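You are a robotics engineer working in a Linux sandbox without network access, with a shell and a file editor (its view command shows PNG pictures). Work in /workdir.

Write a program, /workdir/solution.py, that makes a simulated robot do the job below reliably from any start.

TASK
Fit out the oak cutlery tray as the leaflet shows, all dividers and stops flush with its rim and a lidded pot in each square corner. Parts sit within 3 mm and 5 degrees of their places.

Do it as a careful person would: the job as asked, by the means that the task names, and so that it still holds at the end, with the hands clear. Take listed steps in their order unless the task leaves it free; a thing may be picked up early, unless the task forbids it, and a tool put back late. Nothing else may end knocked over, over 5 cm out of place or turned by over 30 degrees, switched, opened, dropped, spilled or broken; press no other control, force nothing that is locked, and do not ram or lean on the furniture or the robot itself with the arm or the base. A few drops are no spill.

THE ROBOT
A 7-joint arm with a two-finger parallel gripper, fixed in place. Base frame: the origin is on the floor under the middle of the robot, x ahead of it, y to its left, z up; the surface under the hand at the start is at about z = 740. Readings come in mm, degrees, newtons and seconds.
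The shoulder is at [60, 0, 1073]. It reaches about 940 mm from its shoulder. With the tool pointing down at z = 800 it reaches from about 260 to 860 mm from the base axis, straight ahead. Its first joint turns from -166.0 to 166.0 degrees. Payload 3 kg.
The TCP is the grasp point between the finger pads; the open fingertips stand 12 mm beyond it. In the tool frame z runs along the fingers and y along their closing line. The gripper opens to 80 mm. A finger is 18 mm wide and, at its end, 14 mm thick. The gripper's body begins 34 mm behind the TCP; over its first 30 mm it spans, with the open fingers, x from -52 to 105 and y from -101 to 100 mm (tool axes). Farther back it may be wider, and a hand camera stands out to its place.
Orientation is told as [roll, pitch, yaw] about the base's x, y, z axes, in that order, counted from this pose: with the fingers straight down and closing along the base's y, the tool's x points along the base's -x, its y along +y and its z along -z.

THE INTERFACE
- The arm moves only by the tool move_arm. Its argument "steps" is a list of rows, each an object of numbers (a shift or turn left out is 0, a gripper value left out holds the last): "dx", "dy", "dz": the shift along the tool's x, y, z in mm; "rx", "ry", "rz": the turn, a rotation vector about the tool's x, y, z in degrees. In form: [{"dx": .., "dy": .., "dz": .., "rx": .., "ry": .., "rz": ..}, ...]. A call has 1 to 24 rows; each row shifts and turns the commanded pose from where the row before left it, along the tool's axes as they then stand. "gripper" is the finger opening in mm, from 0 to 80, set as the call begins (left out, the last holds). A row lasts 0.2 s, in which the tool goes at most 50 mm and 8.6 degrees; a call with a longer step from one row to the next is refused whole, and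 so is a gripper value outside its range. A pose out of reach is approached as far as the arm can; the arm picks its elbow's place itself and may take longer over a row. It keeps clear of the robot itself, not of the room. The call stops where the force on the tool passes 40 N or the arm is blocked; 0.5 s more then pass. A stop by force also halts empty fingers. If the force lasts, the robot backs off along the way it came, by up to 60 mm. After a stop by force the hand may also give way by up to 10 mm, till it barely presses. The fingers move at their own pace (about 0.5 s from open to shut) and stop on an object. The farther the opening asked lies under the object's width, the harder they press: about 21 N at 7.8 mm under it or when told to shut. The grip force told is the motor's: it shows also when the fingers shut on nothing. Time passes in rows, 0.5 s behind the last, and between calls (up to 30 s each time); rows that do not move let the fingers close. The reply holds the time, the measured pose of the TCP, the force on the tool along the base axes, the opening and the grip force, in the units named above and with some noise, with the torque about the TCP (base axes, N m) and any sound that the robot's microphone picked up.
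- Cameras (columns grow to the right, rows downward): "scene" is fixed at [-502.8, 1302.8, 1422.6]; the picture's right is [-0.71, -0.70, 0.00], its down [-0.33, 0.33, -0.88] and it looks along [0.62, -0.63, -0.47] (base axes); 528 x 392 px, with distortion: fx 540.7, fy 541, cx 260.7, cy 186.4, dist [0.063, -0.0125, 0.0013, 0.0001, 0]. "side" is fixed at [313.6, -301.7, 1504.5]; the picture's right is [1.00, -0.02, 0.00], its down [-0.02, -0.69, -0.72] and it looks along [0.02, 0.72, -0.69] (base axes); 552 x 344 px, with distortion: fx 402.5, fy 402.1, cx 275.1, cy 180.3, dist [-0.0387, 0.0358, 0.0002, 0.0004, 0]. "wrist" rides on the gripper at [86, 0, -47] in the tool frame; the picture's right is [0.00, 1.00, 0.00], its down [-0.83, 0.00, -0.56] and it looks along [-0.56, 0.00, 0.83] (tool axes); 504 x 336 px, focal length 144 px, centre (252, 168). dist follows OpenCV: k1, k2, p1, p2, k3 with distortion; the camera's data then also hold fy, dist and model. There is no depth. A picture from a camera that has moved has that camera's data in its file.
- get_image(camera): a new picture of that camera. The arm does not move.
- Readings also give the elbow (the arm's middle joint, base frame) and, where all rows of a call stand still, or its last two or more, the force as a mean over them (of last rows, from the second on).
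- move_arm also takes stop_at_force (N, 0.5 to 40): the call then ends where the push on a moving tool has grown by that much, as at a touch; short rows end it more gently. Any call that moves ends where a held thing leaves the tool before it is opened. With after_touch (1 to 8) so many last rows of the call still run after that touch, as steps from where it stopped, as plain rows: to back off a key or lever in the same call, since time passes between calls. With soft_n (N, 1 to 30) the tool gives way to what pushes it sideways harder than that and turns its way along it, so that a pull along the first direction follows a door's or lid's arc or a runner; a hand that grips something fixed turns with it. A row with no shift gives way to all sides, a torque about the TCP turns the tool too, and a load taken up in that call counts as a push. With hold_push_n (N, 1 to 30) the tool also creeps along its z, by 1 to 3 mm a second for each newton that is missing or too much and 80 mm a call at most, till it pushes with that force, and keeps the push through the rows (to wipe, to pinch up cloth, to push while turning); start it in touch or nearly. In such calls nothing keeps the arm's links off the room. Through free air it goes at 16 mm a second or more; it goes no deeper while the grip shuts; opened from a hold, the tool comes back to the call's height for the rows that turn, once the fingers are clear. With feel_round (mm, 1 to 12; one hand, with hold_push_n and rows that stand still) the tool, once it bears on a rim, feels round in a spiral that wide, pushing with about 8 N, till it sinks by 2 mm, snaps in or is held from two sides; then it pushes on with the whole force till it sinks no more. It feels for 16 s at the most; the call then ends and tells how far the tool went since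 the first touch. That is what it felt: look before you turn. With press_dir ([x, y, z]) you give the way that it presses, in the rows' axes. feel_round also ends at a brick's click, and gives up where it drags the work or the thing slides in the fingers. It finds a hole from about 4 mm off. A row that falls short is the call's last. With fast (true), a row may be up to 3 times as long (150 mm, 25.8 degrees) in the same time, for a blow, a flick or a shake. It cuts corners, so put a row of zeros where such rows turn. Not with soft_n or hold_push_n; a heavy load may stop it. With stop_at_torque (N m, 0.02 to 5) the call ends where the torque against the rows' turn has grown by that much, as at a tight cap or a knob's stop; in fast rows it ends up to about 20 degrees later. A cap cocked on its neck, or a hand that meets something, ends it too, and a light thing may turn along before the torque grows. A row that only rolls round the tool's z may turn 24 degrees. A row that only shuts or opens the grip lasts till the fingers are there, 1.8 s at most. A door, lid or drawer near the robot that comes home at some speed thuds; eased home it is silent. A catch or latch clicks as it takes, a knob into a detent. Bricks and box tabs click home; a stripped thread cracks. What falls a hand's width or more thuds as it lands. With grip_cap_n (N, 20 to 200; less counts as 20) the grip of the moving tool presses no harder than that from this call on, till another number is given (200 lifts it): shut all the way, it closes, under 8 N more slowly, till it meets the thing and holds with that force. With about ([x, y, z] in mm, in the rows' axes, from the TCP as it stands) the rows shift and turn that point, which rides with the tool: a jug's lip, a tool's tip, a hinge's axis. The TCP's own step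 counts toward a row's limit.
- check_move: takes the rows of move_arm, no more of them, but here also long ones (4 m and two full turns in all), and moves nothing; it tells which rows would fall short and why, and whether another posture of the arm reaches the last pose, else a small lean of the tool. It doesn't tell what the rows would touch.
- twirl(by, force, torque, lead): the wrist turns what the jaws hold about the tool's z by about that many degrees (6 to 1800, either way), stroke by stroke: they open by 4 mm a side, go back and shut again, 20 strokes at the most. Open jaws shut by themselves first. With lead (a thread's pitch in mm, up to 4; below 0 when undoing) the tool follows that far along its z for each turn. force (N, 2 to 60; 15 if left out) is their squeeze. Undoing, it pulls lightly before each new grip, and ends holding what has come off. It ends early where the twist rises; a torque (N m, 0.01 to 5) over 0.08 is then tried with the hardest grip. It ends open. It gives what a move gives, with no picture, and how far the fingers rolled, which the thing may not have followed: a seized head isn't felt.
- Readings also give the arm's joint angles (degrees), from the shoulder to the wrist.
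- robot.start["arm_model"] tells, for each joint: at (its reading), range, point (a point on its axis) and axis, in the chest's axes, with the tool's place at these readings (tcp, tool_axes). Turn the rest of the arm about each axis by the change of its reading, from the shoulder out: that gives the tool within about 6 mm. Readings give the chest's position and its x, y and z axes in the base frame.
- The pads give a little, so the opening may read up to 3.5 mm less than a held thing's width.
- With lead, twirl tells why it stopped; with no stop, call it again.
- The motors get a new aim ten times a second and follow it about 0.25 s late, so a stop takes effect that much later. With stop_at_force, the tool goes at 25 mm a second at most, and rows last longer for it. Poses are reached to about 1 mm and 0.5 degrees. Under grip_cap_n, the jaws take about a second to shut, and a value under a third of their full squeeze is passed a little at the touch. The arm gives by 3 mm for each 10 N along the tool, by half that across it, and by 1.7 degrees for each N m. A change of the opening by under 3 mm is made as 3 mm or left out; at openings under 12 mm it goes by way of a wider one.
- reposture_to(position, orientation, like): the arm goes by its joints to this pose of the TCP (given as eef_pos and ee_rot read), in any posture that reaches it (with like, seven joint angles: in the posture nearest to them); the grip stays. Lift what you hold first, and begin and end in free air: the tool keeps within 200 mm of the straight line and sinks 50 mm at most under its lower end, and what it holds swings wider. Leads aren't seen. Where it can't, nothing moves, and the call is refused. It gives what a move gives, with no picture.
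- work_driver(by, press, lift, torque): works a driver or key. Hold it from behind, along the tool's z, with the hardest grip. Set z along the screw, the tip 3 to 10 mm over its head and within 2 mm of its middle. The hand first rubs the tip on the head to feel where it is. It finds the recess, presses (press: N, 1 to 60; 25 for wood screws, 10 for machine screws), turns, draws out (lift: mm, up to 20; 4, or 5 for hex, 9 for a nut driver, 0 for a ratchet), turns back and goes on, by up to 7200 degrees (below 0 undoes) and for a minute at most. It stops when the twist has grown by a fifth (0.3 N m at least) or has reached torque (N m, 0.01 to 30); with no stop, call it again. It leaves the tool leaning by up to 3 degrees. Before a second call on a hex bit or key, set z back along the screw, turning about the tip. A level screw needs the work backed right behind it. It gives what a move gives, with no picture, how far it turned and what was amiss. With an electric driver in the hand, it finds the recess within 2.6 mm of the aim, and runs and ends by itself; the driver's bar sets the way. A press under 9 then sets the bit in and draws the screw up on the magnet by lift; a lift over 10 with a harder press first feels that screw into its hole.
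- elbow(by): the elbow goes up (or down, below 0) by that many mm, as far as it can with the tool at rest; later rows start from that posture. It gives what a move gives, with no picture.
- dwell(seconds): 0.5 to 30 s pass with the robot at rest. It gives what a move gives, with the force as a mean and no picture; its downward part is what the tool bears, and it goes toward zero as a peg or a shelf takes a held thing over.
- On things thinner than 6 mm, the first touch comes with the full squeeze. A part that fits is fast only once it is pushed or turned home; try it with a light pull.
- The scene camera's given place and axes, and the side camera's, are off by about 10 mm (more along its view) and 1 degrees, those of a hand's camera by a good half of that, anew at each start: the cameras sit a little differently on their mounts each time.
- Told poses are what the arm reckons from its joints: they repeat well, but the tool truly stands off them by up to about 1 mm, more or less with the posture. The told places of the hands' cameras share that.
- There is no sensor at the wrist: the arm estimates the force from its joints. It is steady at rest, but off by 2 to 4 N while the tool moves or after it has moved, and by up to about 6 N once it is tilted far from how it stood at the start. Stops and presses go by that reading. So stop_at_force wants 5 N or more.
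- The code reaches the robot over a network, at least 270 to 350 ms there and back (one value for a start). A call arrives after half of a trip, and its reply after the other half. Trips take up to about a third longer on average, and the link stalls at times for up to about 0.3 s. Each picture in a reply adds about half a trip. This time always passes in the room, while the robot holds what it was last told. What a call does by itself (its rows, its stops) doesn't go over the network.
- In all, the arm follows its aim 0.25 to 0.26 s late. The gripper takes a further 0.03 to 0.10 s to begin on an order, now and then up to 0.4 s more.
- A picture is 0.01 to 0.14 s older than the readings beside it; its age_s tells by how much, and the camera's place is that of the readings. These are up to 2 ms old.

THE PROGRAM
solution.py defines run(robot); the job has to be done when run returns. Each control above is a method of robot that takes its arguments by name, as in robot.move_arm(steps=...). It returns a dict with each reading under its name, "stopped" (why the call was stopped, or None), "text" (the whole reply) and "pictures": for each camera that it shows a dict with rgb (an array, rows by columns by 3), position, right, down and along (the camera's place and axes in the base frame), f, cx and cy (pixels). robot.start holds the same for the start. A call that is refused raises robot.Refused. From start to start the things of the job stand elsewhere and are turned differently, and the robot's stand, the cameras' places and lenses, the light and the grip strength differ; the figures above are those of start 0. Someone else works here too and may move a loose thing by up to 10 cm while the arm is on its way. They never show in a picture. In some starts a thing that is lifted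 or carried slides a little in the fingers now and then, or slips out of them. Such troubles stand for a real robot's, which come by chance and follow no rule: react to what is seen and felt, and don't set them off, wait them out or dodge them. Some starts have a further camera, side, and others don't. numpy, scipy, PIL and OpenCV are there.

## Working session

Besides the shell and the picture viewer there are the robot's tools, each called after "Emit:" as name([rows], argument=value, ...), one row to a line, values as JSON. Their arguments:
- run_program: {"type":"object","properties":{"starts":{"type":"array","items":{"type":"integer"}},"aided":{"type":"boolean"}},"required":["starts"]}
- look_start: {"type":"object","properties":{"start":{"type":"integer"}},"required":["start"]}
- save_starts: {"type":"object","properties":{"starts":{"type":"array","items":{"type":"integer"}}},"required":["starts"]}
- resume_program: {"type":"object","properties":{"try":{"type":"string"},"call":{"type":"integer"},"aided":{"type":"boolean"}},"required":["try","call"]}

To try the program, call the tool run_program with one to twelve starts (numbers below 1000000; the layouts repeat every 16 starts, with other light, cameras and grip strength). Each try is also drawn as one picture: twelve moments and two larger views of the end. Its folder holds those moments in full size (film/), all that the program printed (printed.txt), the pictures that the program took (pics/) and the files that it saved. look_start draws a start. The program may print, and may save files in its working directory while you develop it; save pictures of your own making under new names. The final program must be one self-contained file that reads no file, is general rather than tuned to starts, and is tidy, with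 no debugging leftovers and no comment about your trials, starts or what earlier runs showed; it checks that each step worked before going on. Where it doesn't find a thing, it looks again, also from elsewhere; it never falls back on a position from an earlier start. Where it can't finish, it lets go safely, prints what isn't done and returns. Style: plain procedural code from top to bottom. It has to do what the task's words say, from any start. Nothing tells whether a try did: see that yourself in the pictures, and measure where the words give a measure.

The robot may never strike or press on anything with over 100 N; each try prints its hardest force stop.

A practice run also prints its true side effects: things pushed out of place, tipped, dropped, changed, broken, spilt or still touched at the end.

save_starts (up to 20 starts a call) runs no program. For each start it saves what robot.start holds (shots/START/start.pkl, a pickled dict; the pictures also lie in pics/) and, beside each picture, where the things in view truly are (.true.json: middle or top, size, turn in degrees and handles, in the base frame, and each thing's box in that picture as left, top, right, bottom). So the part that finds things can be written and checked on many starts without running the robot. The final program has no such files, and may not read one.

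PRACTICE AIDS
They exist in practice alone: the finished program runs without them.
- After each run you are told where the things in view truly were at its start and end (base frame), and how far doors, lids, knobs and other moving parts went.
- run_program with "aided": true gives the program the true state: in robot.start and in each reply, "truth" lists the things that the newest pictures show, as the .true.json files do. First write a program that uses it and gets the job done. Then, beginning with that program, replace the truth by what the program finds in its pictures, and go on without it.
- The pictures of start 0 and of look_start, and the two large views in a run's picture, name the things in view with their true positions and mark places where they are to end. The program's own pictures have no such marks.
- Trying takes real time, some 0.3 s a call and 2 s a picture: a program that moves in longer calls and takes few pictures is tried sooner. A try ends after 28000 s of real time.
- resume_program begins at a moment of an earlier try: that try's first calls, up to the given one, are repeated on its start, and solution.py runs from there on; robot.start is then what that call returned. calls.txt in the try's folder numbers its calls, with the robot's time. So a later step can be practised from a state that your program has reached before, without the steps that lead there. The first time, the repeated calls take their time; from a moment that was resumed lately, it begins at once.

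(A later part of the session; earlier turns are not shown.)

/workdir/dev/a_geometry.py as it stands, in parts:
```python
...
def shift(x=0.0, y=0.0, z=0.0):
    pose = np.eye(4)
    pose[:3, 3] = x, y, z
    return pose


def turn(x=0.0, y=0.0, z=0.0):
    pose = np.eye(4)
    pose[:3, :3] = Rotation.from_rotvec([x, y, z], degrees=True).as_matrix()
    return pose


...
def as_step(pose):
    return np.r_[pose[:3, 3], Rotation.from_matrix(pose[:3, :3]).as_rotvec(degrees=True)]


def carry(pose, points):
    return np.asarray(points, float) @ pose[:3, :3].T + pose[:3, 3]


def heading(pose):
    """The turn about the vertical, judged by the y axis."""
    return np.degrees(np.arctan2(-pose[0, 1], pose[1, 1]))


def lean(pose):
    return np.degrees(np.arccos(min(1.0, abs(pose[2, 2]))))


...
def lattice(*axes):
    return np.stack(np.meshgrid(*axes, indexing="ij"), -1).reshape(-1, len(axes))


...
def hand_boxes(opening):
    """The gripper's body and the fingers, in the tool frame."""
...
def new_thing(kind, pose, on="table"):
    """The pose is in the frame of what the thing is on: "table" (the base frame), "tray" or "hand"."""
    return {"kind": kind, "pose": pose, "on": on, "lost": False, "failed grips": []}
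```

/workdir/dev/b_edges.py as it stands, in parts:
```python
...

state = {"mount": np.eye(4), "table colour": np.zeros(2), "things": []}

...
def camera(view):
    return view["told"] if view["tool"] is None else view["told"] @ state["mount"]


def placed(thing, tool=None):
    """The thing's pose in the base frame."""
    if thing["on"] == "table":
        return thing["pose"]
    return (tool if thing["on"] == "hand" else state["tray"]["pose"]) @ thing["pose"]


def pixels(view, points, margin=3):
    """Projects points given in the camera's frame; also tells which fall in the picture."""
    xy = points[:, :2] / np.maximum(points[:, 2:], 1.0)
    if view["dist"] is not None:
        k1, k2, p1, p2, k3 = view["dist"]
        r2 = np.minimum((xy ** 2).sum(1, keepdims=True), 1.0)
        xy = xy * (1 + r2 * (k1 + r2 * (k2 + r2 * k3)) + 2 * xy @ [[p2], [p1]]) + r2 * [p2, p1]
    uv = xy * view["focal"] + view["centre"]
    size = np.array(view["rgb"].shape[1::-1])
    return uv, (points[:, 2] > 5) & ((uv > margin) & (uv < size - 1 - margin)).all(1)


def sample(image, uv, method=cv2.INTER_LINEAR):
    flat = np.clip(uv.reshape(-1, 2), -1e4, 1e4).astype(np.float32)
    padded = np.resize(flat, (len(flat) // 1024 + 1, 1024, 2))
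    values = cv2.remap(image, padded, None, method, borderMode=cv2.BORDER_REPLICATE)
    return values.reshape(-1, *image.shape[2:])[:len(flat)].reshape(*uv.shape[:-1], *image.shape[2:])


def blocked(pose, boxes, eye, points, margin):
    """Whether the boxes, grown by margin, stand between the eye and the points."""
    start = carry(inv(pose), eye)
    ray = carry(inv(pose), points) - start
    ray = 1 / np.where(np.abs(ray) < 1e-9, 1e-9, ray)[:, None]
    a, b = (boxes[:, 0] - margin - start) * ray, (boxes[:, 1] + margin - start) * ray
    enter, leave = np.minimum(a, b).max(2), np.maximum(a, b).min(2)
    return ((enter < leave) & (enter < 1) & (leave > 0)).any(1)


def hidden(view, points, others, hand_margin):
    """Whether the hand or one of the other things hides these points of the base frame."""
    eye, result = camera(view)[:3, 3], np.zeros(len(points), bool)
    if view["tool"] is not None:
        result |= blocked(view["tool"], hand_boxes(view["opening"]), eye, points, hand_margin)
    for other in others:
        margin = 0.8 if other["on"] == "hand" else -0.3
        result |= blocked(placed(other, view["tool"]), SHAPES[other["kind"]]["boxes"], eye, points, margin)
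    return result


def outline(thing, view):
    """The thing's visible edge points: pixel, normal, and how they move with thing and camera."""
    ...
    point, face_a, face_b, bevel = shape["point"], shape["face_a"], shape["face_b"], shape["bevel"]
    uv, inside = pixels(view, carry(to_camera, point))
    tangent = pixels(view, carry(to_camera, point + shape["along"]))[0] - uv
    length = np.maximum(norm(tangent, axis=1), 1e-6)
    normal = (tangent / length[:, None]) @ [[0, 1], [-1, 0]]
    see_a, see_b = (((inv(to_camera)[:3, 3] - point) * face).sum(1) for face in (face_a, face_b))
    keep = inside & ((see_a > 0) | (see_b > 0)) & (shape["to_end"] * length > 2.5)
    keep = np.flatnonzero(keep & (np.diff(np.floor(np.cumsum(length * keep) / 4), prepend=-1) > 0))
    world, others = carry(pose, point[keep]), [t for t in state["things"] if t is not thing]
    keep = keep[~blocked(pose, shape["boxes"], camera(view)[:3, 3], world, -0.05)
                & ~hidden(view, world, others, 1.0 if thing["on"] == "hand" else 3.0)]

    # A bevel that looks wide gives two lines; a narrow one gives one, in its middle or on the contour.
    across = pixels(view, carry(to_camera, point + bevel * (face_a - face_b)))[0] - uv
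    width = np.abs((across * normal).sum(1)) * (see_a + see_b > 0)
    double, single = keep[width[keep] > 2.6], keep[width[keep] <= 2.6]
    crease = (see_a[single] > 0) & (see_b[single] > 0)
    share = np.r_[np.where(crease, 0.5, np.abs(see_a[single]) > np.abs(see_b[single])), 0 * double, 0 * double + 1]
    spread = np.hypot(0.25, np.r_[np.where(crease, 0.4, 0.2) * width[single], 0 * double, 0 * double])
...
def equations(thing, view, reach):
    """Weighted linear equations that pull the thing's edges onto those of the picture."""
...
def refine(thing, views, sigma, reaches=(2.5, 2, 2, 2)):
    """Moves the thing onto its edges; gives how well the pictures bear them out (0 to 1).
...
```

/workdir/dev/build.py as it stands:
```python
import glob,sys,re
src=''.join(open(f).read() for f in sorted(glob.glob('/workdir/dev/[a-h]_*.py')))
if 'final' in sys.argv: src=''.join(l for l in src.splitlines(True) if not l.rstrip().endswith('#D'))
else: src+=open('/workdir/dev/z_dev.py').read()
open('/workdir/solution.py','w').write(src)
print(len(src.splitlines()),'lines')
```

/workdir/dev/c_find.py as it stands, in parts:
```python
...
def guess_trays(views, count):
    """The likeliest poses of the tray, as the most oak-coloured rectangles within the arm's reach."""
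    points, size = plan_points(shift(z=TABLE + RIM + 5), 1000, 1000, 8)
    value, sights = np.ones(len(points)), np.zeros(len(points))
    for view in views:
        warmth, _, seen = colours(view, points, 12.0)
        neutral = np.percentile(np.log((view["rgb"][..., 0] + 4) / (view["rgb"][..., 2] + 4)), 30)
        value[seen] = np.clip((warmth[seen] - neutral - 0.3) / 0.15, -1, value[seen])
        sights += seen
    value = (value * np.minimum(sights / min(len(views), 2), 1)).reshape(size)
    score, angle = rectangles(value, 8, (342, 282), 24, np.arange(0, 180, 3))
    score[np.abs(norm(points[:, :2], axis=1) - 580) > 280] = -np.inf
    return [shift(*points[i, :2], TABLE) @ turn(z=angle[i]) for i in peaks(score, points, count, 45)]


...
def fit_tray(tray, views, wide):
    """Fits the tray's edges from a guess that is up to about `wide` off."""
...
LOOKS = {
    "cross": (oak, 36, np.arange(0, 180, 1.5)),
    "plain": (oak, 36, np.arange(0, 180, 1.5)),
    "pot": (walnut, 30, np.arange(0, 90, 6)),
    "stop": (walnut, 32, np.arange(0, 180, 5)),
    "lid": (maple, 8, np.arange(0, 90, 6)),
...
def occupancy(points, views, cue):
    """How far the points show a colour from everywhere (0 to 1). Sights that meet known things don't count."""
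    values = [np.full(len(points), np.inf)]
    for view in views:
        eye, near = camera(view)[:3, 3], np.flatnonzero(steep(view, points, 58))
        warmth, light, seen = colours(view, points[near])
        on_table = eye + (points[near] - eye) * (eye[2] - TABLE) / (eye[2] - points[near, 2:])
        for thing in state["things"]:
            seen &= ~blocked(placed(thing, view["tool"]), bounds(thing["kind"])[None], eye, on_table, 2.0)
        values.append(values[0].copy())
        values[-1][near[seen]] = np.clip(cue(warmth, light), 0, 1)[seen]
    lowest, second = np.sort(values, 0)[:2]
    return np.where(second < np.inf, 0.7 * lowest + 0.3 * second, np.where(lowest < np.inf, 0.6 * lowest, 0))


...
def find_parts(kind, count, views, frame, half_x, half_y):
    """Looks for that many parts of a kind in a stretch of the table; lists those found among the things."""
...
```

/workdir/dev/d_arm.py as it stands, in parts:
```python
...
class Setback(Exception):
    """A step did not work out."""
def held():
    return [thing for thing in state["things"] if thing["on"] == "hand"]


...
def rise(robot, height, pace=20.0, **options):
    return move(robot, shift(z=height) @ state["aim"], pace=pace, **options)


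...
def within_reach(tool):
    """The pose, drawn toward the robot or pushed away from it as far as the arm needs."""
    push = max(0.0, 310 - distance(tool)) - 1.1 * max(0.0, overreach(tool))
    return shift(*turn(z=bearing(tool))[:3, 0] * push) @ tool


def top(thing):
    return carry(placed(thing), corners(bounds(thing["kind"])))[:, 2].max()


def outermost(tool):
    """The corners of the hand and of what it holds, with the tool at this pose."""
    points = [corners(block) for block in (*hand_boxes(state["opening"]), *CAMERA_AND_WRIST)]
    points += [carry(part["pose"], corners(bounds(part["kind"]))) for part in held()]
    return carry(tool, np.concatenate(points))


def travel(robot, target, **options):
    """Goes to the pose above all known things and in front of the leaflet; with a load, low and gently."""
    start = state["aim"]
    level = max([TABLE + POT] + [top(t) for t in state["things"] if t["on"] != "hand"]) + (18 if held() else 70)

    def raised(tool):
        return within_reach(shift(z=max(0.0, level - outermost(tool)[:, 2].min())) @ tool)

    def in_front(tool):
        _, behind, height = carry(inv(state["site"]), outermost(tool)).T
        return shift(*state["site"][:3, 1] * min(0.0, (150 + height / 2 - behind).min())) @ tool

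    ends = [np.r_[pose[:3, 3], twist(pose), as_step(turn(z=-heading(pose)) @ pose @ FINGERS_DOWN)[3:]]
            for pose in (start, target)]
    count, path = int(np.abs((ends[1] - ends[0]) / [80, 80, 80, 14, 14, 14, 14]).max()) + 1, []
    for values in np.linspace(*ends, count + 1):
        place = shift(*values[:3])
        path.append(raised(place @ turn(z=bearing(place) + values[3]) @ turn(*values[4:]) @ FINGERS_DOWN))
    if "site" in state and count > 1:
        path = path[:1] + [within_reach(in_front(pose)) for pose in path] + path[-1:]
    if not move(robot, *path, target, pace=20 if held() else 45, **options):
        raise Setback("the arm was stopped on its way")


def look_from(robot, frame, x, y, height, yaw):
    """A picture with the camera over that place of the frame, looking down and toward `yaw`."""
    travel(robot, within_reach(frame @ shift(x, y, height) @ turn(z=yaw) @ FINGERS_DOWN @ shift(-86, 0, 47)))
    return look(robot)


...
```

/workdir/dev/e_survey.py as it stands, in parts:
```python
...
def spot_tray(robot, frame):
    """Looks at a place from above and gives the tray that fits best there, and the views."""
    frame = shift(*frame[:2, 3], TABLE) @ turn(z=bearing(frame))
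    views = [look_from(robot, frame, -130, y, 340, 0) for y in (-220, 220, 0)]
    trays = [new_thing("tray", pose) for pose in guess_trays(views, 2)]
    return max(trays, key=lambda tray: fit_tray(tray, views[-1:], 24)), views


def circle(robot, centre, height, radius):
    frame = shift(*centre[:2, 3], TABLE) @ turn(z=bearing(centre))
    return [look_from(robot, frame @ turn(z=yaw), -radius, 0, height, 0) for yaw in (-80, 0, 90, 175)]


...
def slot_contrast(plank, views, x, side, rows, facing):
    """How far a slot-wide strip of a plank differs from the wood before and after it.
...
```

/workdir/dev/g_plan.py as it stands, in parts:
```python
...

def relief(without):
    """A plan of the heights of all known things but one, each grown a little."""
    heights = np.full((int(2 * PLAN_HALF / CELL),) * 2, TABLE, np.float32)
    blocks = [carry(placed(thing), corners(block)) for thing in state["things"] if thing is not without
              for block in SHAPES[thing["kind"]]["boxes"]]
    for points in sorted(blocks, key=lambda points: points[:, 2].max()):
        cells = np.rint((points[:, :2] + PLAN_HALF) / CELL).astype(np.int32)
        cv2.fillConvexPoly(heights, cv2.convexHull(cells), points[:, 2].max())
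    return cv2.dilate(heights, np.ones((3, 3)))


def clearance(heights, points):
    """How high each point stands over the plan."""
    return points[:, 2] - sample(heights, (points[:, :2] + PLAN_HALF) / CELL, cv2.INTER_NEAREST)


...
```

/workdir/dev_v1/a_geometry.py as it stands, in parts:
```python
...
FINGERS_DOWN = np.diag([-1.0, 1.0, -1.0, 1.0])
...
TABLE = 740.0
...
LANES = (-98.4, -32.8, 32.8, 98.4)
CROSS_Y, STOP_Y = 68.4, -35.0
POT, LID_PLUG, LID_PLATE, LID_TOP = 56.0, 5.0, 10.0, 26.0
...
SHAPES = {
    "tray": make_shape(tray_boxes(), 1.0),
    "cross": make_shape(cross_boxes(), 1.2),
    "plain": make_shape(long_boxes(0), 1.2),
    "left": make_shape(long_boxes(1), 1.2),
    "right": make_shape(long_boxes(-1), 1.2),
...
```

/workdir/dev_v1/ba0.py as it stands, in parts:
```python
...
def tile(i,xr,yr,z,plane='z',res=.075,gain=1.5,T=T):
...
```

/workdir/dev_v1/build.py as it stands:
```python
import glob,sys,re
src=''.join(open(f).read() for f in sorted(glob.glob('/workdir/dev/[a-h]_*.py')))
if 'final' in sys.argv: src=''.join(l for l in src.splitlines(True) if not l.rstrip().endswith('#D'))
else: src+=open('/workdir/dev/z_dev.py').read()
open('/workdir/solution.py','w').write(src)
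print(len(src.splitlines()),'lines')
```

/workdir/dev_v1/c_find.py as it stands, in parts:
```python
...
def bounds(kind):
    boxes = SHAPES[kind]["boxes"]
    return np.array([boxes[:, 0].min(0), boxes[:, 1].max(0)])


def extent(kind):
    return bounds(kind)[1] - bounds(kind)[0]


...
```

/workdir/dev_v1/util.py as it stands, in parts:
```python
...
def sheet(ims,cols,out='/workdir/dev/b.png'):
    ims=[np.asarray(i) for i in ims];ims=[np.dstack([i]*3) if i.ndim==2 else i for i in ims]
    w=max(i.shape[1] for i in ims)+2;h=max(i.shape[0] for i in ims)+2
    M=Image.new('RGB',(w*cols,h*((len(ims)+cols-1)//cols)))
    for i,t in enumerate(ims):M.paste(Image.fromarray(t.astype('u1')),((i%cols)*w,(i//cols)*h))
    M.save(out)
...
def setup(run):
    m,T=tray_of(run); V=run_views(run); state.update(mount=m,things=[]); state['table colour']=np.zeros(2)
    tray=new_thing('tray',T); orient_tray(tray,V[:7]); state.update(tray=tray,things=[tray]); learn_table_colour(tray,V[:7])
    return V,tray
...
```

View /workdir/dev/b.png

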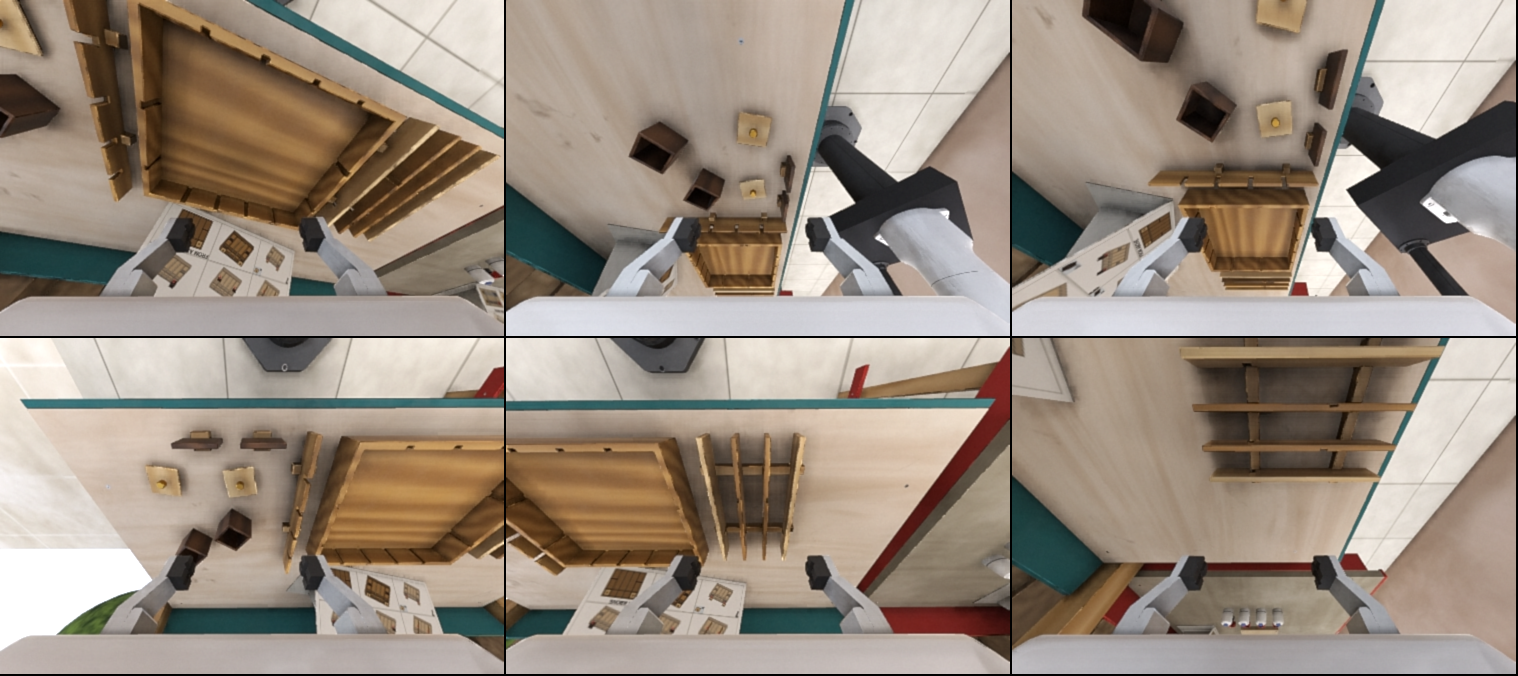

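```bash
cd /workdir/dev; python3 - <<'E'
import re
def sub(f,a,b):
    s=open(f).read(); assert s.count(a)==1,(f,a,s.count(a)); open(f,'w').write(s.replace(a,b))
sub('b_edges.py','''def blocked(pose, boxes, eye, points, margin):
    """Whether the boxes, grown by margin, stand between the eye and the points."""
    start = carry(inv(pose), eye)
''','''def first_hit(pose, boxes, eye, points, margin):
    """Where the sights from the eye (0) through the points (1) first meet the boxes, grown by margin."""
    start = carry(inv(pose), eye)
''')
sub('b_edges.py','''    return ((enter < leave) & (enter < 1) & (leave > 0)).any(1)
''','''    return np.where((enter < leave) & (leave > 0), enter, np.inf).min(1)
''')
sub('b_edges.py','''result |= blocked(view["tool"], hand_boxes(view["opening"]), eye, points, hand_margin)''','''result |= first_hit(view["tool"], hand_boxes(view["opening"]), eye, points, hand_margin) < 1''')
sub('b_edges.py','''result |= blocked(placed(other, view["tool"]), SHAPES[other["kind"]]["boxes"], eye, points, margin)''','''result |= first_hit(placed(other, view["tool"]), SHAPES[other["kind"]]["boxes"], eye, points, margin) < 1''')
sub('b_edges.py','''keep[~blocked(pose, shape["boxes"], camera(view)[:3, 3], world, -0.05)
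''','''keep[(first_hit(pose, shape["boxes"], camera(view)[:3, 3], world, -0.05) >= 1)
''')
sub('b_edges.py','''[t for t in state["things"] if t is not thing]''','''known(thing)''')
sub('b_edges.py','''def pixels(view''','''def known(but=None):
    """The things whose places are known."""
    return [thing for thing in state["things"] if thing is not but and not thing["lost"]]


def pixels(view''')
sub('c_find.py','''seen &= ~blocked(placed(thing, view["tool"]), bounds(thing["kind"])[None], eye, on_table, 2.0)''','''seen &= first_hit(placed(thing, view["tool"]), bounds(thing["kind"])[None], eye, on_table, 2.0) >= 1''')
sub('c_find.py','''(view["rgb"][..., 2] + 4)), 30)
        value[seen] = np.clip((warmth[seen] - neutral - 0.3) / 0.15, -1, value[seen])''','''(view["rgb"][..., 2] + 4)), 30)
        value[seen] = np.clip((warmth[seen] + state["table colour"][0] - neutral - 0.3) / 0.15, -1, value[seen])''')
sub('d_arm.py','''def travel(robot''','''def in_front(tool):
    """The pose, drawn forward till it is clear of the leaflet, which leans back behind the tray."""
    if "site" not in state:
        return tool
    _, behind, height = carry(inv(state["site"]), outermost(tool)).T
    return shift(*state["site"][:3, 1] * min(0.0, (150 + height / 2 - behind).min())) @ tool


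def travel(robot''')
sub('d_arm.py','''    def in_front(tool):
        _, behind, height = carry(inv(state["site"]), outermost(tool)).T
        return shift(*state["site"][:3, 1] * min(0.0, (150 + height / 2 - behind).min())) @ tool

''','')
sub('d_arm.py','''if "site" in state and count > 1:''','''if count > 1:''')
sub('d_arm.py','''    travel(robot, within_reach(frame @ shift(x, y, height) @ turn(z=yaw) @ FINGERS_DOWN @ shift(-86, 0, 47)))
''','''    tool = frame @ shift(x, y, height) @ turn(z=yaw) @ FINGERS_DOWN @ shift(-86, 0, 47)
    travel(robot, within_reach(in_front(tool)))
''')
sub('g_plan.py','''def relief(without):
    """A plan of the heights of all known things but one, each grown a little."""''','''def relief(without, grow=cv2.dilate):
    """A plan of the heights of all known things but one, each grown a little."""''')
sub('g_plan.py','''for thing in state["things"] if thing is not without
              for block in SHAPES[thing["kind"]]["boxes"]]''','''for thing in known(without) for block in SHAPES[thing["kind"]]["boxes"]]''')
sub('g_plan.py','''return cv2.dilate(heights''','''return grow(heights''')
sub('g_plan.py','''    return points[:, 2] - sample(heights, (points[:, :2]''','''    return points[..., 2] - sample(heights, (points[..., :2]''')
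E
cat > f_again.py <<'E'

# ---------------------------------------------------------------- finding things again

BLURS, DIRECTIONS = (6.0, 3.0, 1.5, 0.8), 12
UPRIGHT = [np.eye(4), turn(x=180), turn(x=90), turn(x=-90), turn(y=90), turn(y=-90)]


def find_tray_again(robot):
    """Finds the tray near where it was; what is in it has gone with it."""
    tray = state["tray"]
    found, views = spot_tray(robot, tray["pose"])
    found["pose"] = found["pose"] @ turn(z=180 * (abs(heading(inv(tray["pose"]) @ found["pose"])) > 90))
    views += circle(robot, found["pose"], 240, 125)
    fits = []
    for pose in (tray["pose"], found["pose"]):
        tray["pose"] = shift(*pose[:2, 3], TABLE) @ turn(z=heading(pose))
        fits.append((fit_tray(tray, views, 12), tray["pose"]))
    support, tray["pose"] = max(fits, key=lambda fit: fit[0])
    log("tray again", [(s, as_step(p)) for s, p in fits])  #D
    if support < 0.35:
        raise Setback("the tray is nowhere to be seen")
    tray["lost"] = False


def clues(view, kind):
    """What a picture tells of a part in an unknown pose.

    These are the edges that no known thing accounts for (by blur and direction), how well
    the colour suits the part, and the depth from which on it would be hidden.
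    """
    rows, columns = view["rgb"].shape[:2]
    logs = np.log(view["rgb"] + 8)
    gx, gy = (cv2.Sobel(logs, -1, *order, scale=1 / 4) for order in ((1, 0), (0, 1)))
    xx, yy, xy = ((a * b).sum(2) for a, b in ((gx, gx), (gy, gy), (gx, gy)))
    strength, angle = np.sqrt(xx + yy), np.arctan2(2 * xy, xx - yy) / 2
    uv, across = lattice(range(rows), range(columns))[:, ::-1].reshape(rows, columns, 2), np.dstack([np.cos(angle), np.sin(angle)])
    ridge = (strength >= sample(strength, uv + across)) & (strength > sample(strength, uv - across))
    edges = ridge * strength ** 2 / (strength ** 2 + 0.2 ** 2)

    eye, rays = camera(view)[:3, 3], np.dstack([(uv[::2, ::2] - view["centre"]) / view["focal"], np.ones((rows, columns))[::2, ::2]])
    points = carry(camera(view), rays.reshape(-1, 3))
    hand = first_hit(view["tool"], hand_boxes(view["opening"]), eye, points, 3.0)
    depth = np.min([hand] + [first_hit(placed(t), SHAPES[t["kind"]]["boxes"], eye, points, -1.0) for t in known()], 0)
    lines = [outline(thing, view) for thing in known()]
    spots, normals = (np.concatenate([line[key] for line in lines]) for key in ("uv", "normal"))

    maps = []
    for direction in np.arange(DIRECTIONS) * np.pi / DIRECTIONS:
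        normal, unexplained = np.array([np.cos(direction), np.sin(direction)]), np.ones((rows, columns), np.float32)
        for spot in spots[np.abs(normals @ normal) > 0.9]:
            ends = [np.rint(16 * (spot + side * normal[::-1] * [-3, 3])).astype(int).tolist() for side in (-1, 1)]
            cv2.line(unexplained, *ends, 0.0, 2, shift=4)
        own = (edges * unexplained * np.abs(across @ normal) ** 30).astype(np.float32)
        maps.append([2.5 * b * (cv2.GaussianBlur(own, (0, 0), b) - cv2.GaussianBlur(own, (0, 0), 3 * b + 3)) for b in BLURS])
    logs = np.log(view["rgb"] + 4)
    colour = LOOKS.get(kind, LOOKS["plain"])[0](logs[..., 0] - logs[..., 2] - state["table colour"][0], logs[..., 1] - state["table colour"][1])
    return {"view": view, "edges": np.tanh(np.swapaxes(maps, 0, 1)), "colour": np.clip(colour, 0, 0.6) / 0.6 - 1,
            "depth": cv2.resize(depth.reshape(rays.shape[:2]), (columns, rows), interpolation=cv2.INTER_NEAREST)}


def edge_samples(kind):
    """Some 120 of a shape's edge points, evenly spread."""
    shape = SHAPES[kind]
    return {key: shape[key][::len(shape[key]) // 120].astype(np.float32) for key in ("point", "along", "face_a", "face_b")}


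def carry_all(poses, points):
    return points @ poses[:, :3, :3].transpose(0, 2, 1) + poses[:, None, :3, 3]


def likeness(kind, poses, all_clues, heights, level):
    """How well a part in each of the poses accounts for the pictures, without sinking into anything."""
    shape, poses = edge_samples(kind), poses.astype(np.float32)
    point, score = shape["point"], np.zeros(len(poses))
    inner = point - 2.5 * (shape["face_a"] + shape["face_b"])
    for clue in all_clues:
        view = clue["view"]
        to_camera = inv(camera(view)).astype(np.float32) @ poses
        eye = -(to_camera[:, None, :3, 3] @ to_camera[:, :3, :3])[:, 0]
        facing = np.any([eye @ face.T > (point * face).sum(1) for face in (shape["face_a"], shape["face_b"])], 0)
        q, d = carry_all(to_camera, point), shape["along"] @ to_camera[:, :3, :3].transpose(0, 2, 1)
        angle = np.arctan2(q[..., 0] * d[..., 2] - d[..., 0] * q[..., 2], d[..., 1] * q[..., 2] - q[..., 1] * d[..., 2])
        direction = np.rint(angle * DIRECTIONS / np.pi).astype(int) % DIRECTIONS
        for at, image, weight in ((q, None, 1.0), (carry_all(to_camera, inner[::2]), clue["colour"], 1.0)):
            u, v = np.moveaxis(np.rint(at[..., :2] / np.maximum(at[..., 2:], 1) * view["focal"] + view["centre"]).astype(int), -1, 0)
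            seen = (u > 0) & (u < clue["depth"].shape[1]) & (v > 0) & (v < clue["depth"].shape[0])
            u, v = u * seen, v * seen
            seen &= at[..., 2] < clue["depth"][v, u]
            values = facing * clue["edges"][level][direction, v, u] if image is None else image[v, u]
            score += weight * (values * seen).sum(1) / len(point) / len(all_clues)
    room = clearance(heights, carry_all(poses, inner))
    return score + np.clip(room, -10, 0).mean(1) / 10 - np.maximum(0, room.min(1) - 22) / 100


def scatter(kind, pose, spread, count, heights, random):
    """Poses in which a part that was last known at `pose` might have come to rest."""
    middle, scale = bounds(kind).mean(0), random.choice([0.15, 0.5, 1, 1.5], (count, 1))
    sides = np.array([side[:3, :3] for side in UPRIGHT])[random.choice(6, count, p=[0.3, 0.1, 0.2, 0.2, 0.1, 0.1])]
    tilts = random.normal(size=(count, 3)) * [25, 600 / extent(kind)[0] + 8, 0] * random.choice([0, 0.4, 1], (count, 1))
    yaws = heading(pose) + random.normal(size=(count, 1)) * (20 + spread / 3 + 2000 / extent(kind)[0]) * scale
    poses = np.tile(np.eye(4), (count, 1, 1))
    poses[:, :3, :3] = (Rotation.from_euler("z", yaws, degrees=True) * Rotation.from_rotvec(tilts, degrees=True)).as_matrix() @ sides
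    poses[:, :3, 3] = carry(pose, middle) + random.normal(size=(count, 3)) * spread * scale - poses[:, :3, :3] @ middle
    room = clearance(heights, carry_all(poses, edge_samples(kind)["point"])).min(1)
    poses[:, 2, 3] += random.uniform(0, 18, count) * random.choice([0, 1], count) - room
    return poses


def jitter(kind, poses, size, random):
    """The poses, each changed at random by about `size` mm."""
    middle, (x, y, z) = bounds(kind).mean(0), extent(kind) / 2
    scale = np.r_[1 + x / 60, 1, 1, np.degrees(1 / np.array([max(y, z), x, x]))]
    steps = random.normal(size=(len(poses), 6)) * size * scale * random.choice([0.1, 1], (len(poses), 6))
    change = np.tile(np.eye(4), (len(poses), 1, 1))
    change[:, :3, :3] = Rotation.from_rotvec(steps[:, 3:], degrees=True).as_matrix()
    change[:, :3, 3] = steps[:, :3] + middle - change[:, :3, :3] @ middle
    return poses @ change


def variants(kind):
    """The turns that leave a part's bulk in place."""
    middle = np.array([0, 0, (LID_PLUG + LID_PLATE) / 2]) if kind == "lid" else bounds(kind).mean(0)
    turns = {"pot": UPRIGHT, "lid": UPRIGHT[:2]}.get(kind, UPRIGHT[:2] + [turn(y=180), turn(z=180)])
    return [shift(*middle) @ pose @ shift(*-middle) for pose in turns]


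def locate(part, views, spread):
    """Searches the pictures for a lost part in any pose; gives the score of the best one."""
    kind, random = part["kind"], np.random.default_rng(len(views) + int(spread))
    all_clues, heights = [clues(view, kind) for view in views], relief(part, cv2.erode)
    poses = np.concatenate([scatter(kind, part["pose"], spread, 24000, heights, random), [part["pose"]]])
    for level, (keep, size) in enumerate(((500, 9), (160, 5), (50, 2.5), (12, 1.2))):
        scores = np.concatenate([likeness(kind, some, all_clues, heights, level) for some in np.array_split(poses, 10)])
        best = np.argsort(-scores)[:keep]
        poses, scores = poses[best], scores[best]
        for _ in range(6 + 3 * level):
            trials = jitter(kind, np.repeat(poses, 6, 0), size, random).reshape(keep, 6, 4, 4)
            results = likeness(kind, trials.reshape(-1, 4, 4), all_clues, heights, level).reshape(keep, 6)
            better = np.flatnonzero(results.max(1) > scores)
            poses[better], scores[better] = trials[better, results[better].argmax(1)], results[better].max(1)
    best_pose, fits = poses[scores.argmax()], []
    log("   locate", np.sort(scores)[::-1][[0, 1, 2, -1]], as_step(inv(part["pose"]) @ best_pose))  #D
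    for variant in variants(kind):
        part["pose"] = best_pose @ variant
        refine(part, views, (2, 2, 2, 3, 3, 3), (2, 2, 1.5, 1.5))
        support = np.concatenate([equations(part, view, 1.5)[3] for view in views])
        fits.append(((support - 0.3).sum(), part["pose"]))
    log("   variants", [(s, p[2, 2]) for s, p in fits])  #D
    part["pose"] = max(fits, key=lambda fit: fit[0] + (1e3 * fit[1][2, 2] if kind == "stop" else 0))[1]
    return scores.max()


def find_again(robot, part):
    """Looks around the place where the part was lost, and farther afield if need be."""
    part.update(on="table", pose=placed(part))
    last = part["pose"]
    rise(robot, 20)
    for height, radius, spread in ((220, 120, 50), (330, 220, 160)):
        part["pose"] = last
        middle = last @ shift(*bounds(part["kind"]).mean(0))
        views = circle(robot, middle, max(height, top(part) - TABLE + 90), radius)
        log("again", part["kind"], views[0]["n"], as_step(last))  #D
        state["snapshots"] = state.get("snapshots", []) + [snapshot(part, views)]  #D
        score = locate(part, views, spread)
        if score > 0.1 and (spread > 50 or norm((part["pose"] - last)[:2, 3]) > 80):
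            views = circle(robot, part["pose"] @ shift(*bounds(part["kind"]).mean(0)), max(220, top(part) - TABLE + 90), 120)
            state["snapshots"].append(snapshot(part, views))  #D
            score = locate(part, views, 15)
        log("found", score, as_step(part["pose"]), "lean", lean(part["pose"]), versus_truth(robot, part))  #D
        if score > 0.15:
            part["lost"] = False
            return
    part["pose"] = last
    raise Setback("it is nowhere to be seen")
E
cat > z_dev.py <<'E'


import pickle, os, sys, copy
np.set_printoptions(suppress=True, linewidth=220, precision=2)
DROP = 0.0
def fmt(a):
    if isinstance(a, (float, np.floating)): return f"{a:.2f}"
    if isinstance(a, (list, tuple)): return "[" + " ".join(fmt(x) for x in a) + "]"
    if isinstance(a, np.ndarray) and a.ndim == 1: return "[" + " ".join(f"{x:.2f}" for x in a) + "]"
    return str(a)
def log(*a):
    with open("dev.txt", "a") as f: f.write(f"{state.get('reply', {}).get('time', 0):.0f}s c{state.get('calls', 0)} " + " ".join(fmt(x) for x in a) + "\n")
def snapshot(part, views):
    keys = ("mount", "table colour", "things", "tray", "site", "camera to tool")
    return copy.deepcopy(({k: state[k] for k in keys}, part, [v["n"] for v in views]))
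def versus_truth(robot, part):
    name = {"cross": "cross", "stop": "stop", "pot": "walnut pot", "lid": "lid"}.get(part["kind"], "divider")
    c = carry(placed(part), bounds(part["kind"]).mean(0))
    for _, _, r in robot.calls[::-1][:12]:
        T = [t for t in r.get("truth") or [] if name in t["name"]]
        if T:
            t = min(T, key=lambda t: norm(np.array(t["centre"]) - c))
            return [t["name"], np.array(t["centre"]) - c, t["yaw"], t["tilt"]]
class Recorder:
    def __init__(self, robot):
        self.robot, self.start, self.Refused, self.calls, self.views = robot, robot.start, robot.Refused, [], 0
        self.random = np.random.default_rng(int(robot.start["pictures"]["wrist"]["rgb"].sum()))
        self.countdown = None
    def count(self): return self.views
    def raw(self, name, **kw):
        r = getattr(self.robot, name)(**kw)
        self.calls.append((name, kw, r)); state["calls"] = state.get("calls", 0) + 1
        self.views += name == "get_image"
        if "sound" in r and r["sound"]: log("SOUND", r["sound"])
        return r
    def __getattr__(self, name):
        def call(**kw):
            if name == "move_arm" and DROP and held() and "gripper" not in kw and "stop_at_force" not in kw:
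                part = held()[0]
                if "doom" not in part:
                    part["doom"] = int(self.random.integers(2, 45 if part["kind"] != "cross" else 25)) if self.random.random() < DROP else 10 ** 6
                rows = kw["steps"]
                if part["doom"] < len(rows):
                    k = part["doom"]; part["doom"] = 10 ** 6
                    if k: self.raw(name, steps=rows[:k])
                    r = self.raw(name, steps=rows[k:k + 2], gripper=part["width"] + 5)
                    log("INJECTED DROP", part["kind"], r["eef_pos"])
                    return self.raw(name, steps=[{}] * 3, gripper=0)
                part["doom"] -= len(rows)
            return self.raw(name, **kw)
        return call
    def save(self):
        pickle.dump((self.start, self.calls), open("calls.pkl", "wb"))
        pickle.dump(state.get("snapshots", []), open("snapshots.pkl", "wb"))
E
cat > t.py <<'E'
exec(open('util.py').read())
import time
V,tray=setup('012_start0'); state['site']=tray['pose']
for kind,n in (('cross',1),('plain',4),('pot',2),('stop',2),('lid',2)): find_parts(kind,n,V[7:19],tray['pose']@shift(0,70),620,280)
for i,vs in ((1,(8,9,12,13)),(3,(14,15,16,17)),(6,(8,9,10,12)),(8,(9,10,11,12)),(10,(9,10,11,12))):
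    p=state['things'][i]; P=p['pose']; p['lost']=True; p['pose']=shift(30,20,60)@P@turn(z=15)
    t=time.time(); s=locate(p,[V[k] for k in vs],50); print(p['kind'],s,as_step(inv(P)@p['pose']),time.time()-t); p['pose']=P; p['lost']=False
E
python3 t.py
```

```text
cross [[0.34 0.54 0.82 225 16] [0.00 0.46 0.07 -225 18] [0.00 0.53 0.05 -272 18]]
plain [[0.44 0.64 0.88 -318 -13] [0.43 0.63 0.76 -272 -13] [0.38 0.60 0.49 -365 -13] [0.32 0.57 0.46 -225 -13] [0.00 0.30 0.07 4 239] [0.00 0.25 0.00 -614 38]]
pot [[0.41 0.61 0.81 454 98] [0.40 0.60 0.76 355 40] [0.04 0.24 0.51 200 -60] [0.00 0.25 0.07 303 -121]]
stop [[0.42 0.62 0.69 300 -135] [0.41 0.61 0.67 395 -135] [0.01 0.22 0.47 -80 289] [0.01 0.30 0.14 76 208]]
lid [[0.23 0.49 0.44 479 -65] [0.16 0.54 0.34 337 -62] [0.00 0.33 0.00 -184 336] [-0.00 0.14 0.00 -380 -54]]
   locate [0.08 0.08 0.08 0.06] [-31.32 16.74 -60.87 1.15 -0.05 -14.96]
   variants [[106.99 1.00] [108.28 -1.00] [108.31 -1.00] [112.83 1.00]]
cross 0.07988286038275913 [  -0.13    0.51   -0.56   -0.23    0.64 -179.91] 6.687552213668823
   locate [0.12 0.12 0.12 0.10] [-30.37 15.89 -60.98 1.00 -0.19 -15.12]
   variants [[113.93 1.00] [114.27 -1.00] [118.06 -1.00] [114.36 1.00]]
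plain 0.12139463893901828 [   0.03   -0.09   43.86   -0.04 -179.98   -0.38] 6.797326564788818
   locate [0.12 0.11 0.11 0.10] [-33.81 -9.80 -61.08 -0.37 -0.82 -15.26]
   variants [[67.70 1.00] [45.36 -1.00] [47.07 0.00] [45.58 0.00] [46.96 -0.00] [39.07 0.01]]
pot 0.1176728984103778 [ 0.17  0.18  0.    0.44 -0.17  0.66] 6.369906187057495
   locate [0.18 0.18 0.18 0.17] [-15.87 -32.33 -17.32 -177.62 22.60 -0.21]
   variants [[56.42 -1.00] [56.70 1.00] [55.47 1.00] [55.29 -1.00]]
stop 0.18272179482966405 [-0.07  0.1   0.05  0.07  0.15  0.05] 7.896806478500366
   locate [0.08 0.08 0.08 0.07] [-33.18 9.19 -43.25 -177.23 26.19 12.95]
   variants [[19.83 -1.00] [18.00 1.00]]
lid 0.07982934911621252 [  0.62  -0.58  17.93 179.6   -1.8   -3.36] 7.234456300735474
```

```bash
cd /workdir/dev; python3 - <<'E'
def sub(f,a,b):
    s=open(f).read(); assert s.count(a)==1,(f,a,s.count(a)); open(f,'w').write(s.replace(a,b))
sub('f_again.py','''        refine(part, views, (2, 2, 2, 3, 3, 3), (2, 2, 1.5, 1.5))
        support = np.concatenate([equations(part, view, 1.5)[3] for view in views])
        fits.append(((support - 0.3).sum(), part["pose"]))
''','''        refine(part, views, (2, 2, 2, 3, 3, 3), (2, 2, 1.5, 1.5))
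        fits.append((right_way_round(part, views), part["pose"]))
''')
sub('f_again.py','''key=lambda fit: fit[0] + (1e3 * fit[1][2, 2] if kind == "stop" else 0))[1]''','''key=lambda fit: fit[0])[1]''')
sub('f_again.py','''def locate(''','''def right_way_round(part, views):
    """How well the details suit the part's pose: a pot's hollow, a lid's knob, a divider's notches."""
    def notch(x, heights):
        return max(slot_contrast(part, views, x, side, [(4, z) for z in heights], (0, 1, 0)) for side in (1, -1))

    kind, pose = part["kind"], part["pose"]
    if kind == "stop":
        return pose[2, 2]
    if kind == "pot":
        return sum((equations(part, view, 1.5)[3] - 0.3).sum() for view in views)
    if kind == "lid":
        return occupancy(carry(pose, lattice([-2, 2], [-2, 2], [22])), views, brass).mean() if pose[2, 2] > -0.2 else 0.3
    below, above = (7, 12, 15, 18), (26, 29, 32, 37)
    if kind == "cross":
        return sum(notch(x, above) - notch(x, below) for x in LANES)
    return notch(CROSS_Y, below) - notch(CROSS_Y, above)


def locate(''')
E
cat > t.py <<'E'
exec(open('util.py').read())
import time
V,tray=setup('012_start0'); state['site']=tray['pose']
for kind,n in (('cross',1),('plain',4),('pot',2),('stop',2),('lid',2)): find_parts(kind,n,V[7:19],tray['pose']@shift(0,70),620,280)
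for i,vs in ((1,(8,9,12,13)),(3,(14,15,16,17)),(6,(8,9,10,12)),(8,(9,10,11,12)),(10,(9,10,11,12))):
    p=state['things'][i]; P=p['pose']; p['lost']=True; p['pose']=shift(30,20,60)@P@turn(z=15)
    t=time.time(); s=locate(p,[V[k] for k in vs],50); print(p['kind'],s,as_step(inv(P)@p['pose']),time.time()-t); p['pose']=P; p['lost']=False
    q=new_thing(p['kind'],shift(30,20,60)@P); q['lost']=True
    s=locate(q,[V[k] for k in vs],50); print('PHANTOM',s,as_step(inv(tray['pose'])@q['pose']))
E
python3 t.py | tail -n +6
```

```text
   locate [0.08 0.08 0.08 0.06] [-31.32 16.74 -60.87 1.15 -0.05 -14.96]
   variants [[0.91 1.00] [-0.90 -1.00] [-0.93 -1.00] [0.93 1.00]]
cross 0.07988286038275913 [  -0.13    0.51   -0.56   -0.23    0.64 -179.91] 6.763575553894043
   locate [0.09 0.08 0.08 0.04] [17.10 248.36 -58.04 -9.17 9.85 -88.74]
   variants [[0.00 0.98] [0.01 -0.98] [0.00 -0.98] [0.00 0.98]]
PHANTOM 0.0871762562402918 [-17.36  78.71  48.99 169.71   0.39  -1.54]
   locate [0.12 0.12 0.12 0.10] [-30.37 15.89 -60.98 1.00 -0.19 -15.12]
   variants [[0.46 1.00] [-0.47 -1.00] [0.01 -1.00] [-0.01 1.00]]
plain 0.12139463893901828 [-0.02  0.09 -0.22  0.19  0.14 -0.02] 6.863513469696045
   locate [0.09 0.09 0.08 0.06] [66.70 -236.64 -21.38 95.39 -74.08 -60.24]
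   variants [[-0.00 -0.37] [0.00 0.36] [0.00 0.32] [-0.00 -0.33]]
PHANTOM 0.09405486658215523 [-25.52  50.46  24.64 -69.09   2.15  11.18]
   locate [0.12 0.11 0.11 0.10] [-33.81 -9.80 -61.08 -0.37 -0.82 -15.26]
   variants [[67.70 1.00] [45.36 -1.00] [47.07 0.00] [45.58 0.00] [46.96 -0.00] [39.07 0.01]]
pot 0.1176728984103778 [ 0.17  0.18  0.    0.44 -0.17  0.66] 6.535860776901245
   locate [0.01 0.01 0.00 0.00] [170.73 -71.78 -11.06 -27.06 -105.53 -119.52]
   variants [[0.00 0.11] [0.00 -0.11] [0.00 -0.89] [0.00 0.89] [0.00 0.45] [0.00 -0.45]]
PHANTOM 0.011096686124801636 [628.3  213.39  48.22  15.94 -93.21 -84.9 ]
   locate [0.18 0.18 0.18 0.17] [-15.87 -32.33 -17.32 -177.62 22.60 -0.21]
   variants [[-1.00 -1.00] [1.00 1.00] [1.00 1.00] [-1.00 -1.00]]
stop 0.18272179482966405 [-0.07  0.1   0.05  0.07  0.15  0.05] 7.850369930267334
   locate [0.09 0.07 0.07 0.04] [-126.63 -180.67 -23.09 116.81 -42.16 -15.51]
   variants [[-0.55 -0.55] [0.56 0.56] [0.56 0.56] [-0.55 -0.55]]
PHANTOM 0.08713871613144875 [ 160.3  -311.74   17.57   18.39   69.34  126.31]
   locate [0.08 0.08 0.08 0.07] [-33.18 9.19 -43.25 -177.23 26.19 12.95]
   variants [[0.30 -1.00] [0.00 1.00]]
lid 0.07982934911621252 [  0.62  -0.58  17.93 179.6   -1.8   -3.36] 7.060847282409668
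   locate [0.01 0.00 0.00 -0.02] [-201.68 -61.96 -22.41 -28.85 -87.76 30.09]
   variants [[0.00 -0.01] [0.00 0.01]]
PHANTOM 0.006095607313000073 [ 514.06 -238.73   37.91   39.83  -97.53   89.45]
```

```bash
cd /workdir/dev; cat > t.py <<'E'
exec(open('util.py').read())
import time
V,tray=setup('012_start0'); state['site']=tray['pose']
for kind,n in (('cross',1),('plain',4),('pot',2),('stop',2),('lid',2)): find_parts(kind,n,V[7:19],tray['pose']@shift(0,70),620,280)
ims=[]
for i,k in ((1,13),(3,15),(10,12)):
    p=state['things'][i]; p['lost']=True
    c=clues(V[k],p['kind']); p['lost']=False
    ims+=[np.clip(V[k]['rgb']*1.2,0,255),np.clip(c['edges'][3].max(0)*255,0,255),(c['colour']+1)*255*(c['depth']>1e4)+60*(c['depth']<1e4)*(c['colour']+1)]
sheet(ims,3)
E
python3 t.py | tail -n +6
```

```text
(no output)
```

View /workdir/dev/b.png

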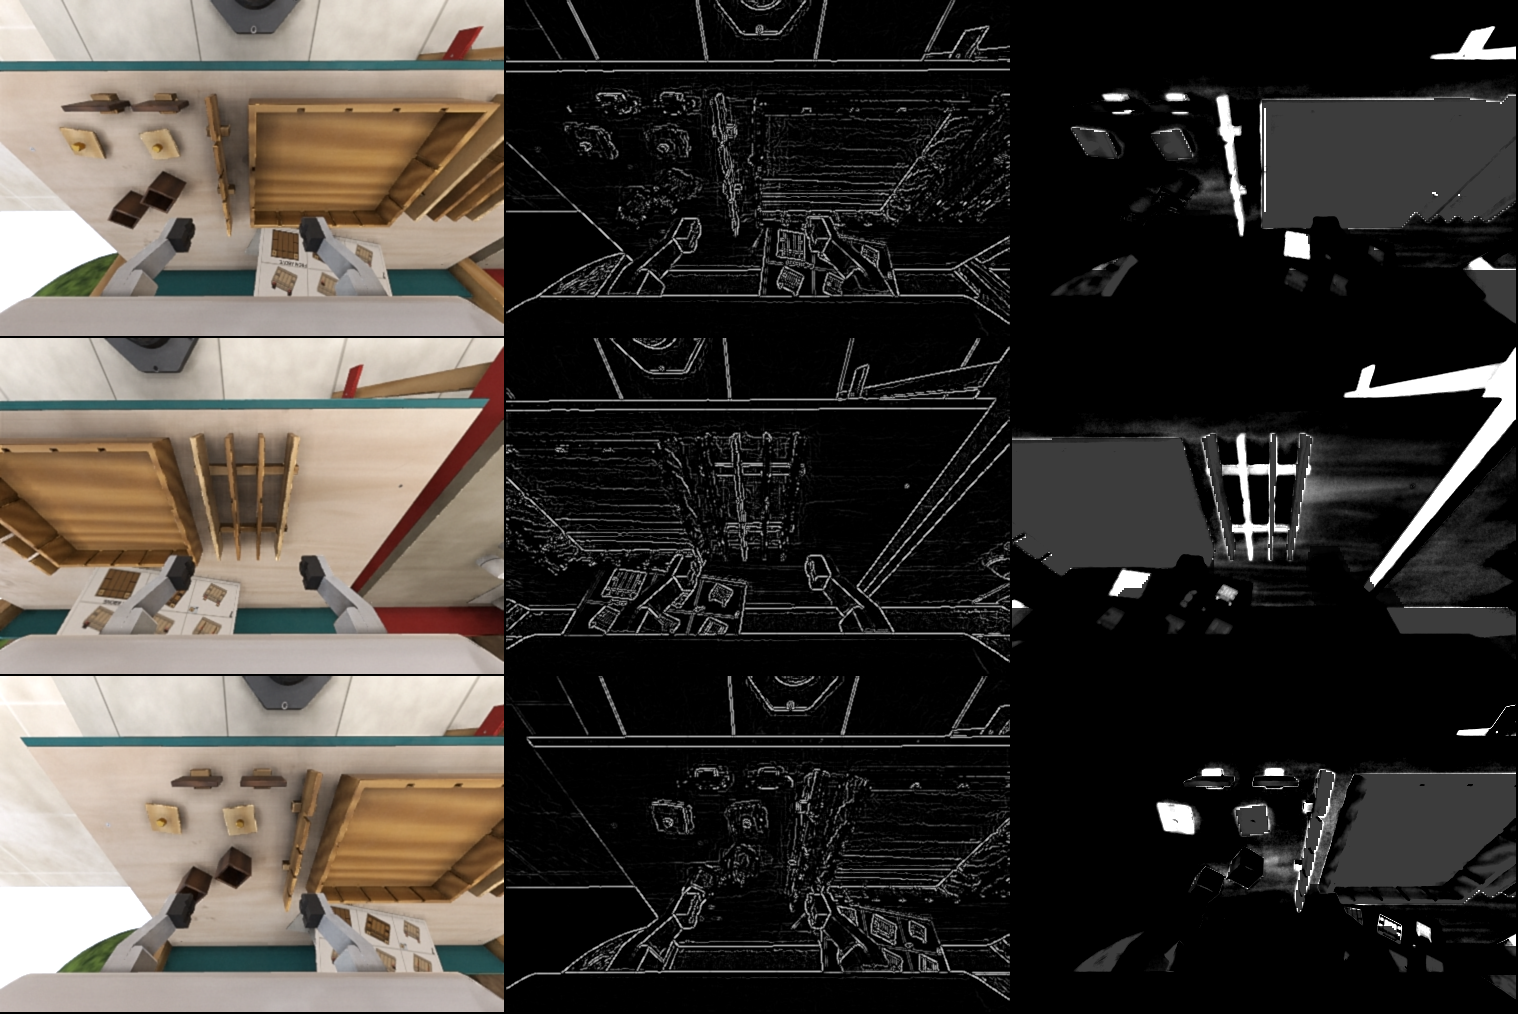

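```bash
cd /workdir/dev; python3 - <<'E'
def sub(f,a,b):
    s=open(f).read(); assert s.count(a)==1,(f,a,s.count(a)); open(f,'w').write(s.replace(a,b))
sub('c_find.py','''        for thing in state["things"]:
            seen &= first_hit''','''        for thing in known():
            seen &= first_hit''')
sub('f_again.py','score > 0.1 and','score > 0.05 and')
sub('f_again.py','score > 0.15:','score > 0.06:')
E
python3 build.py
```

```text
1447 lines
```

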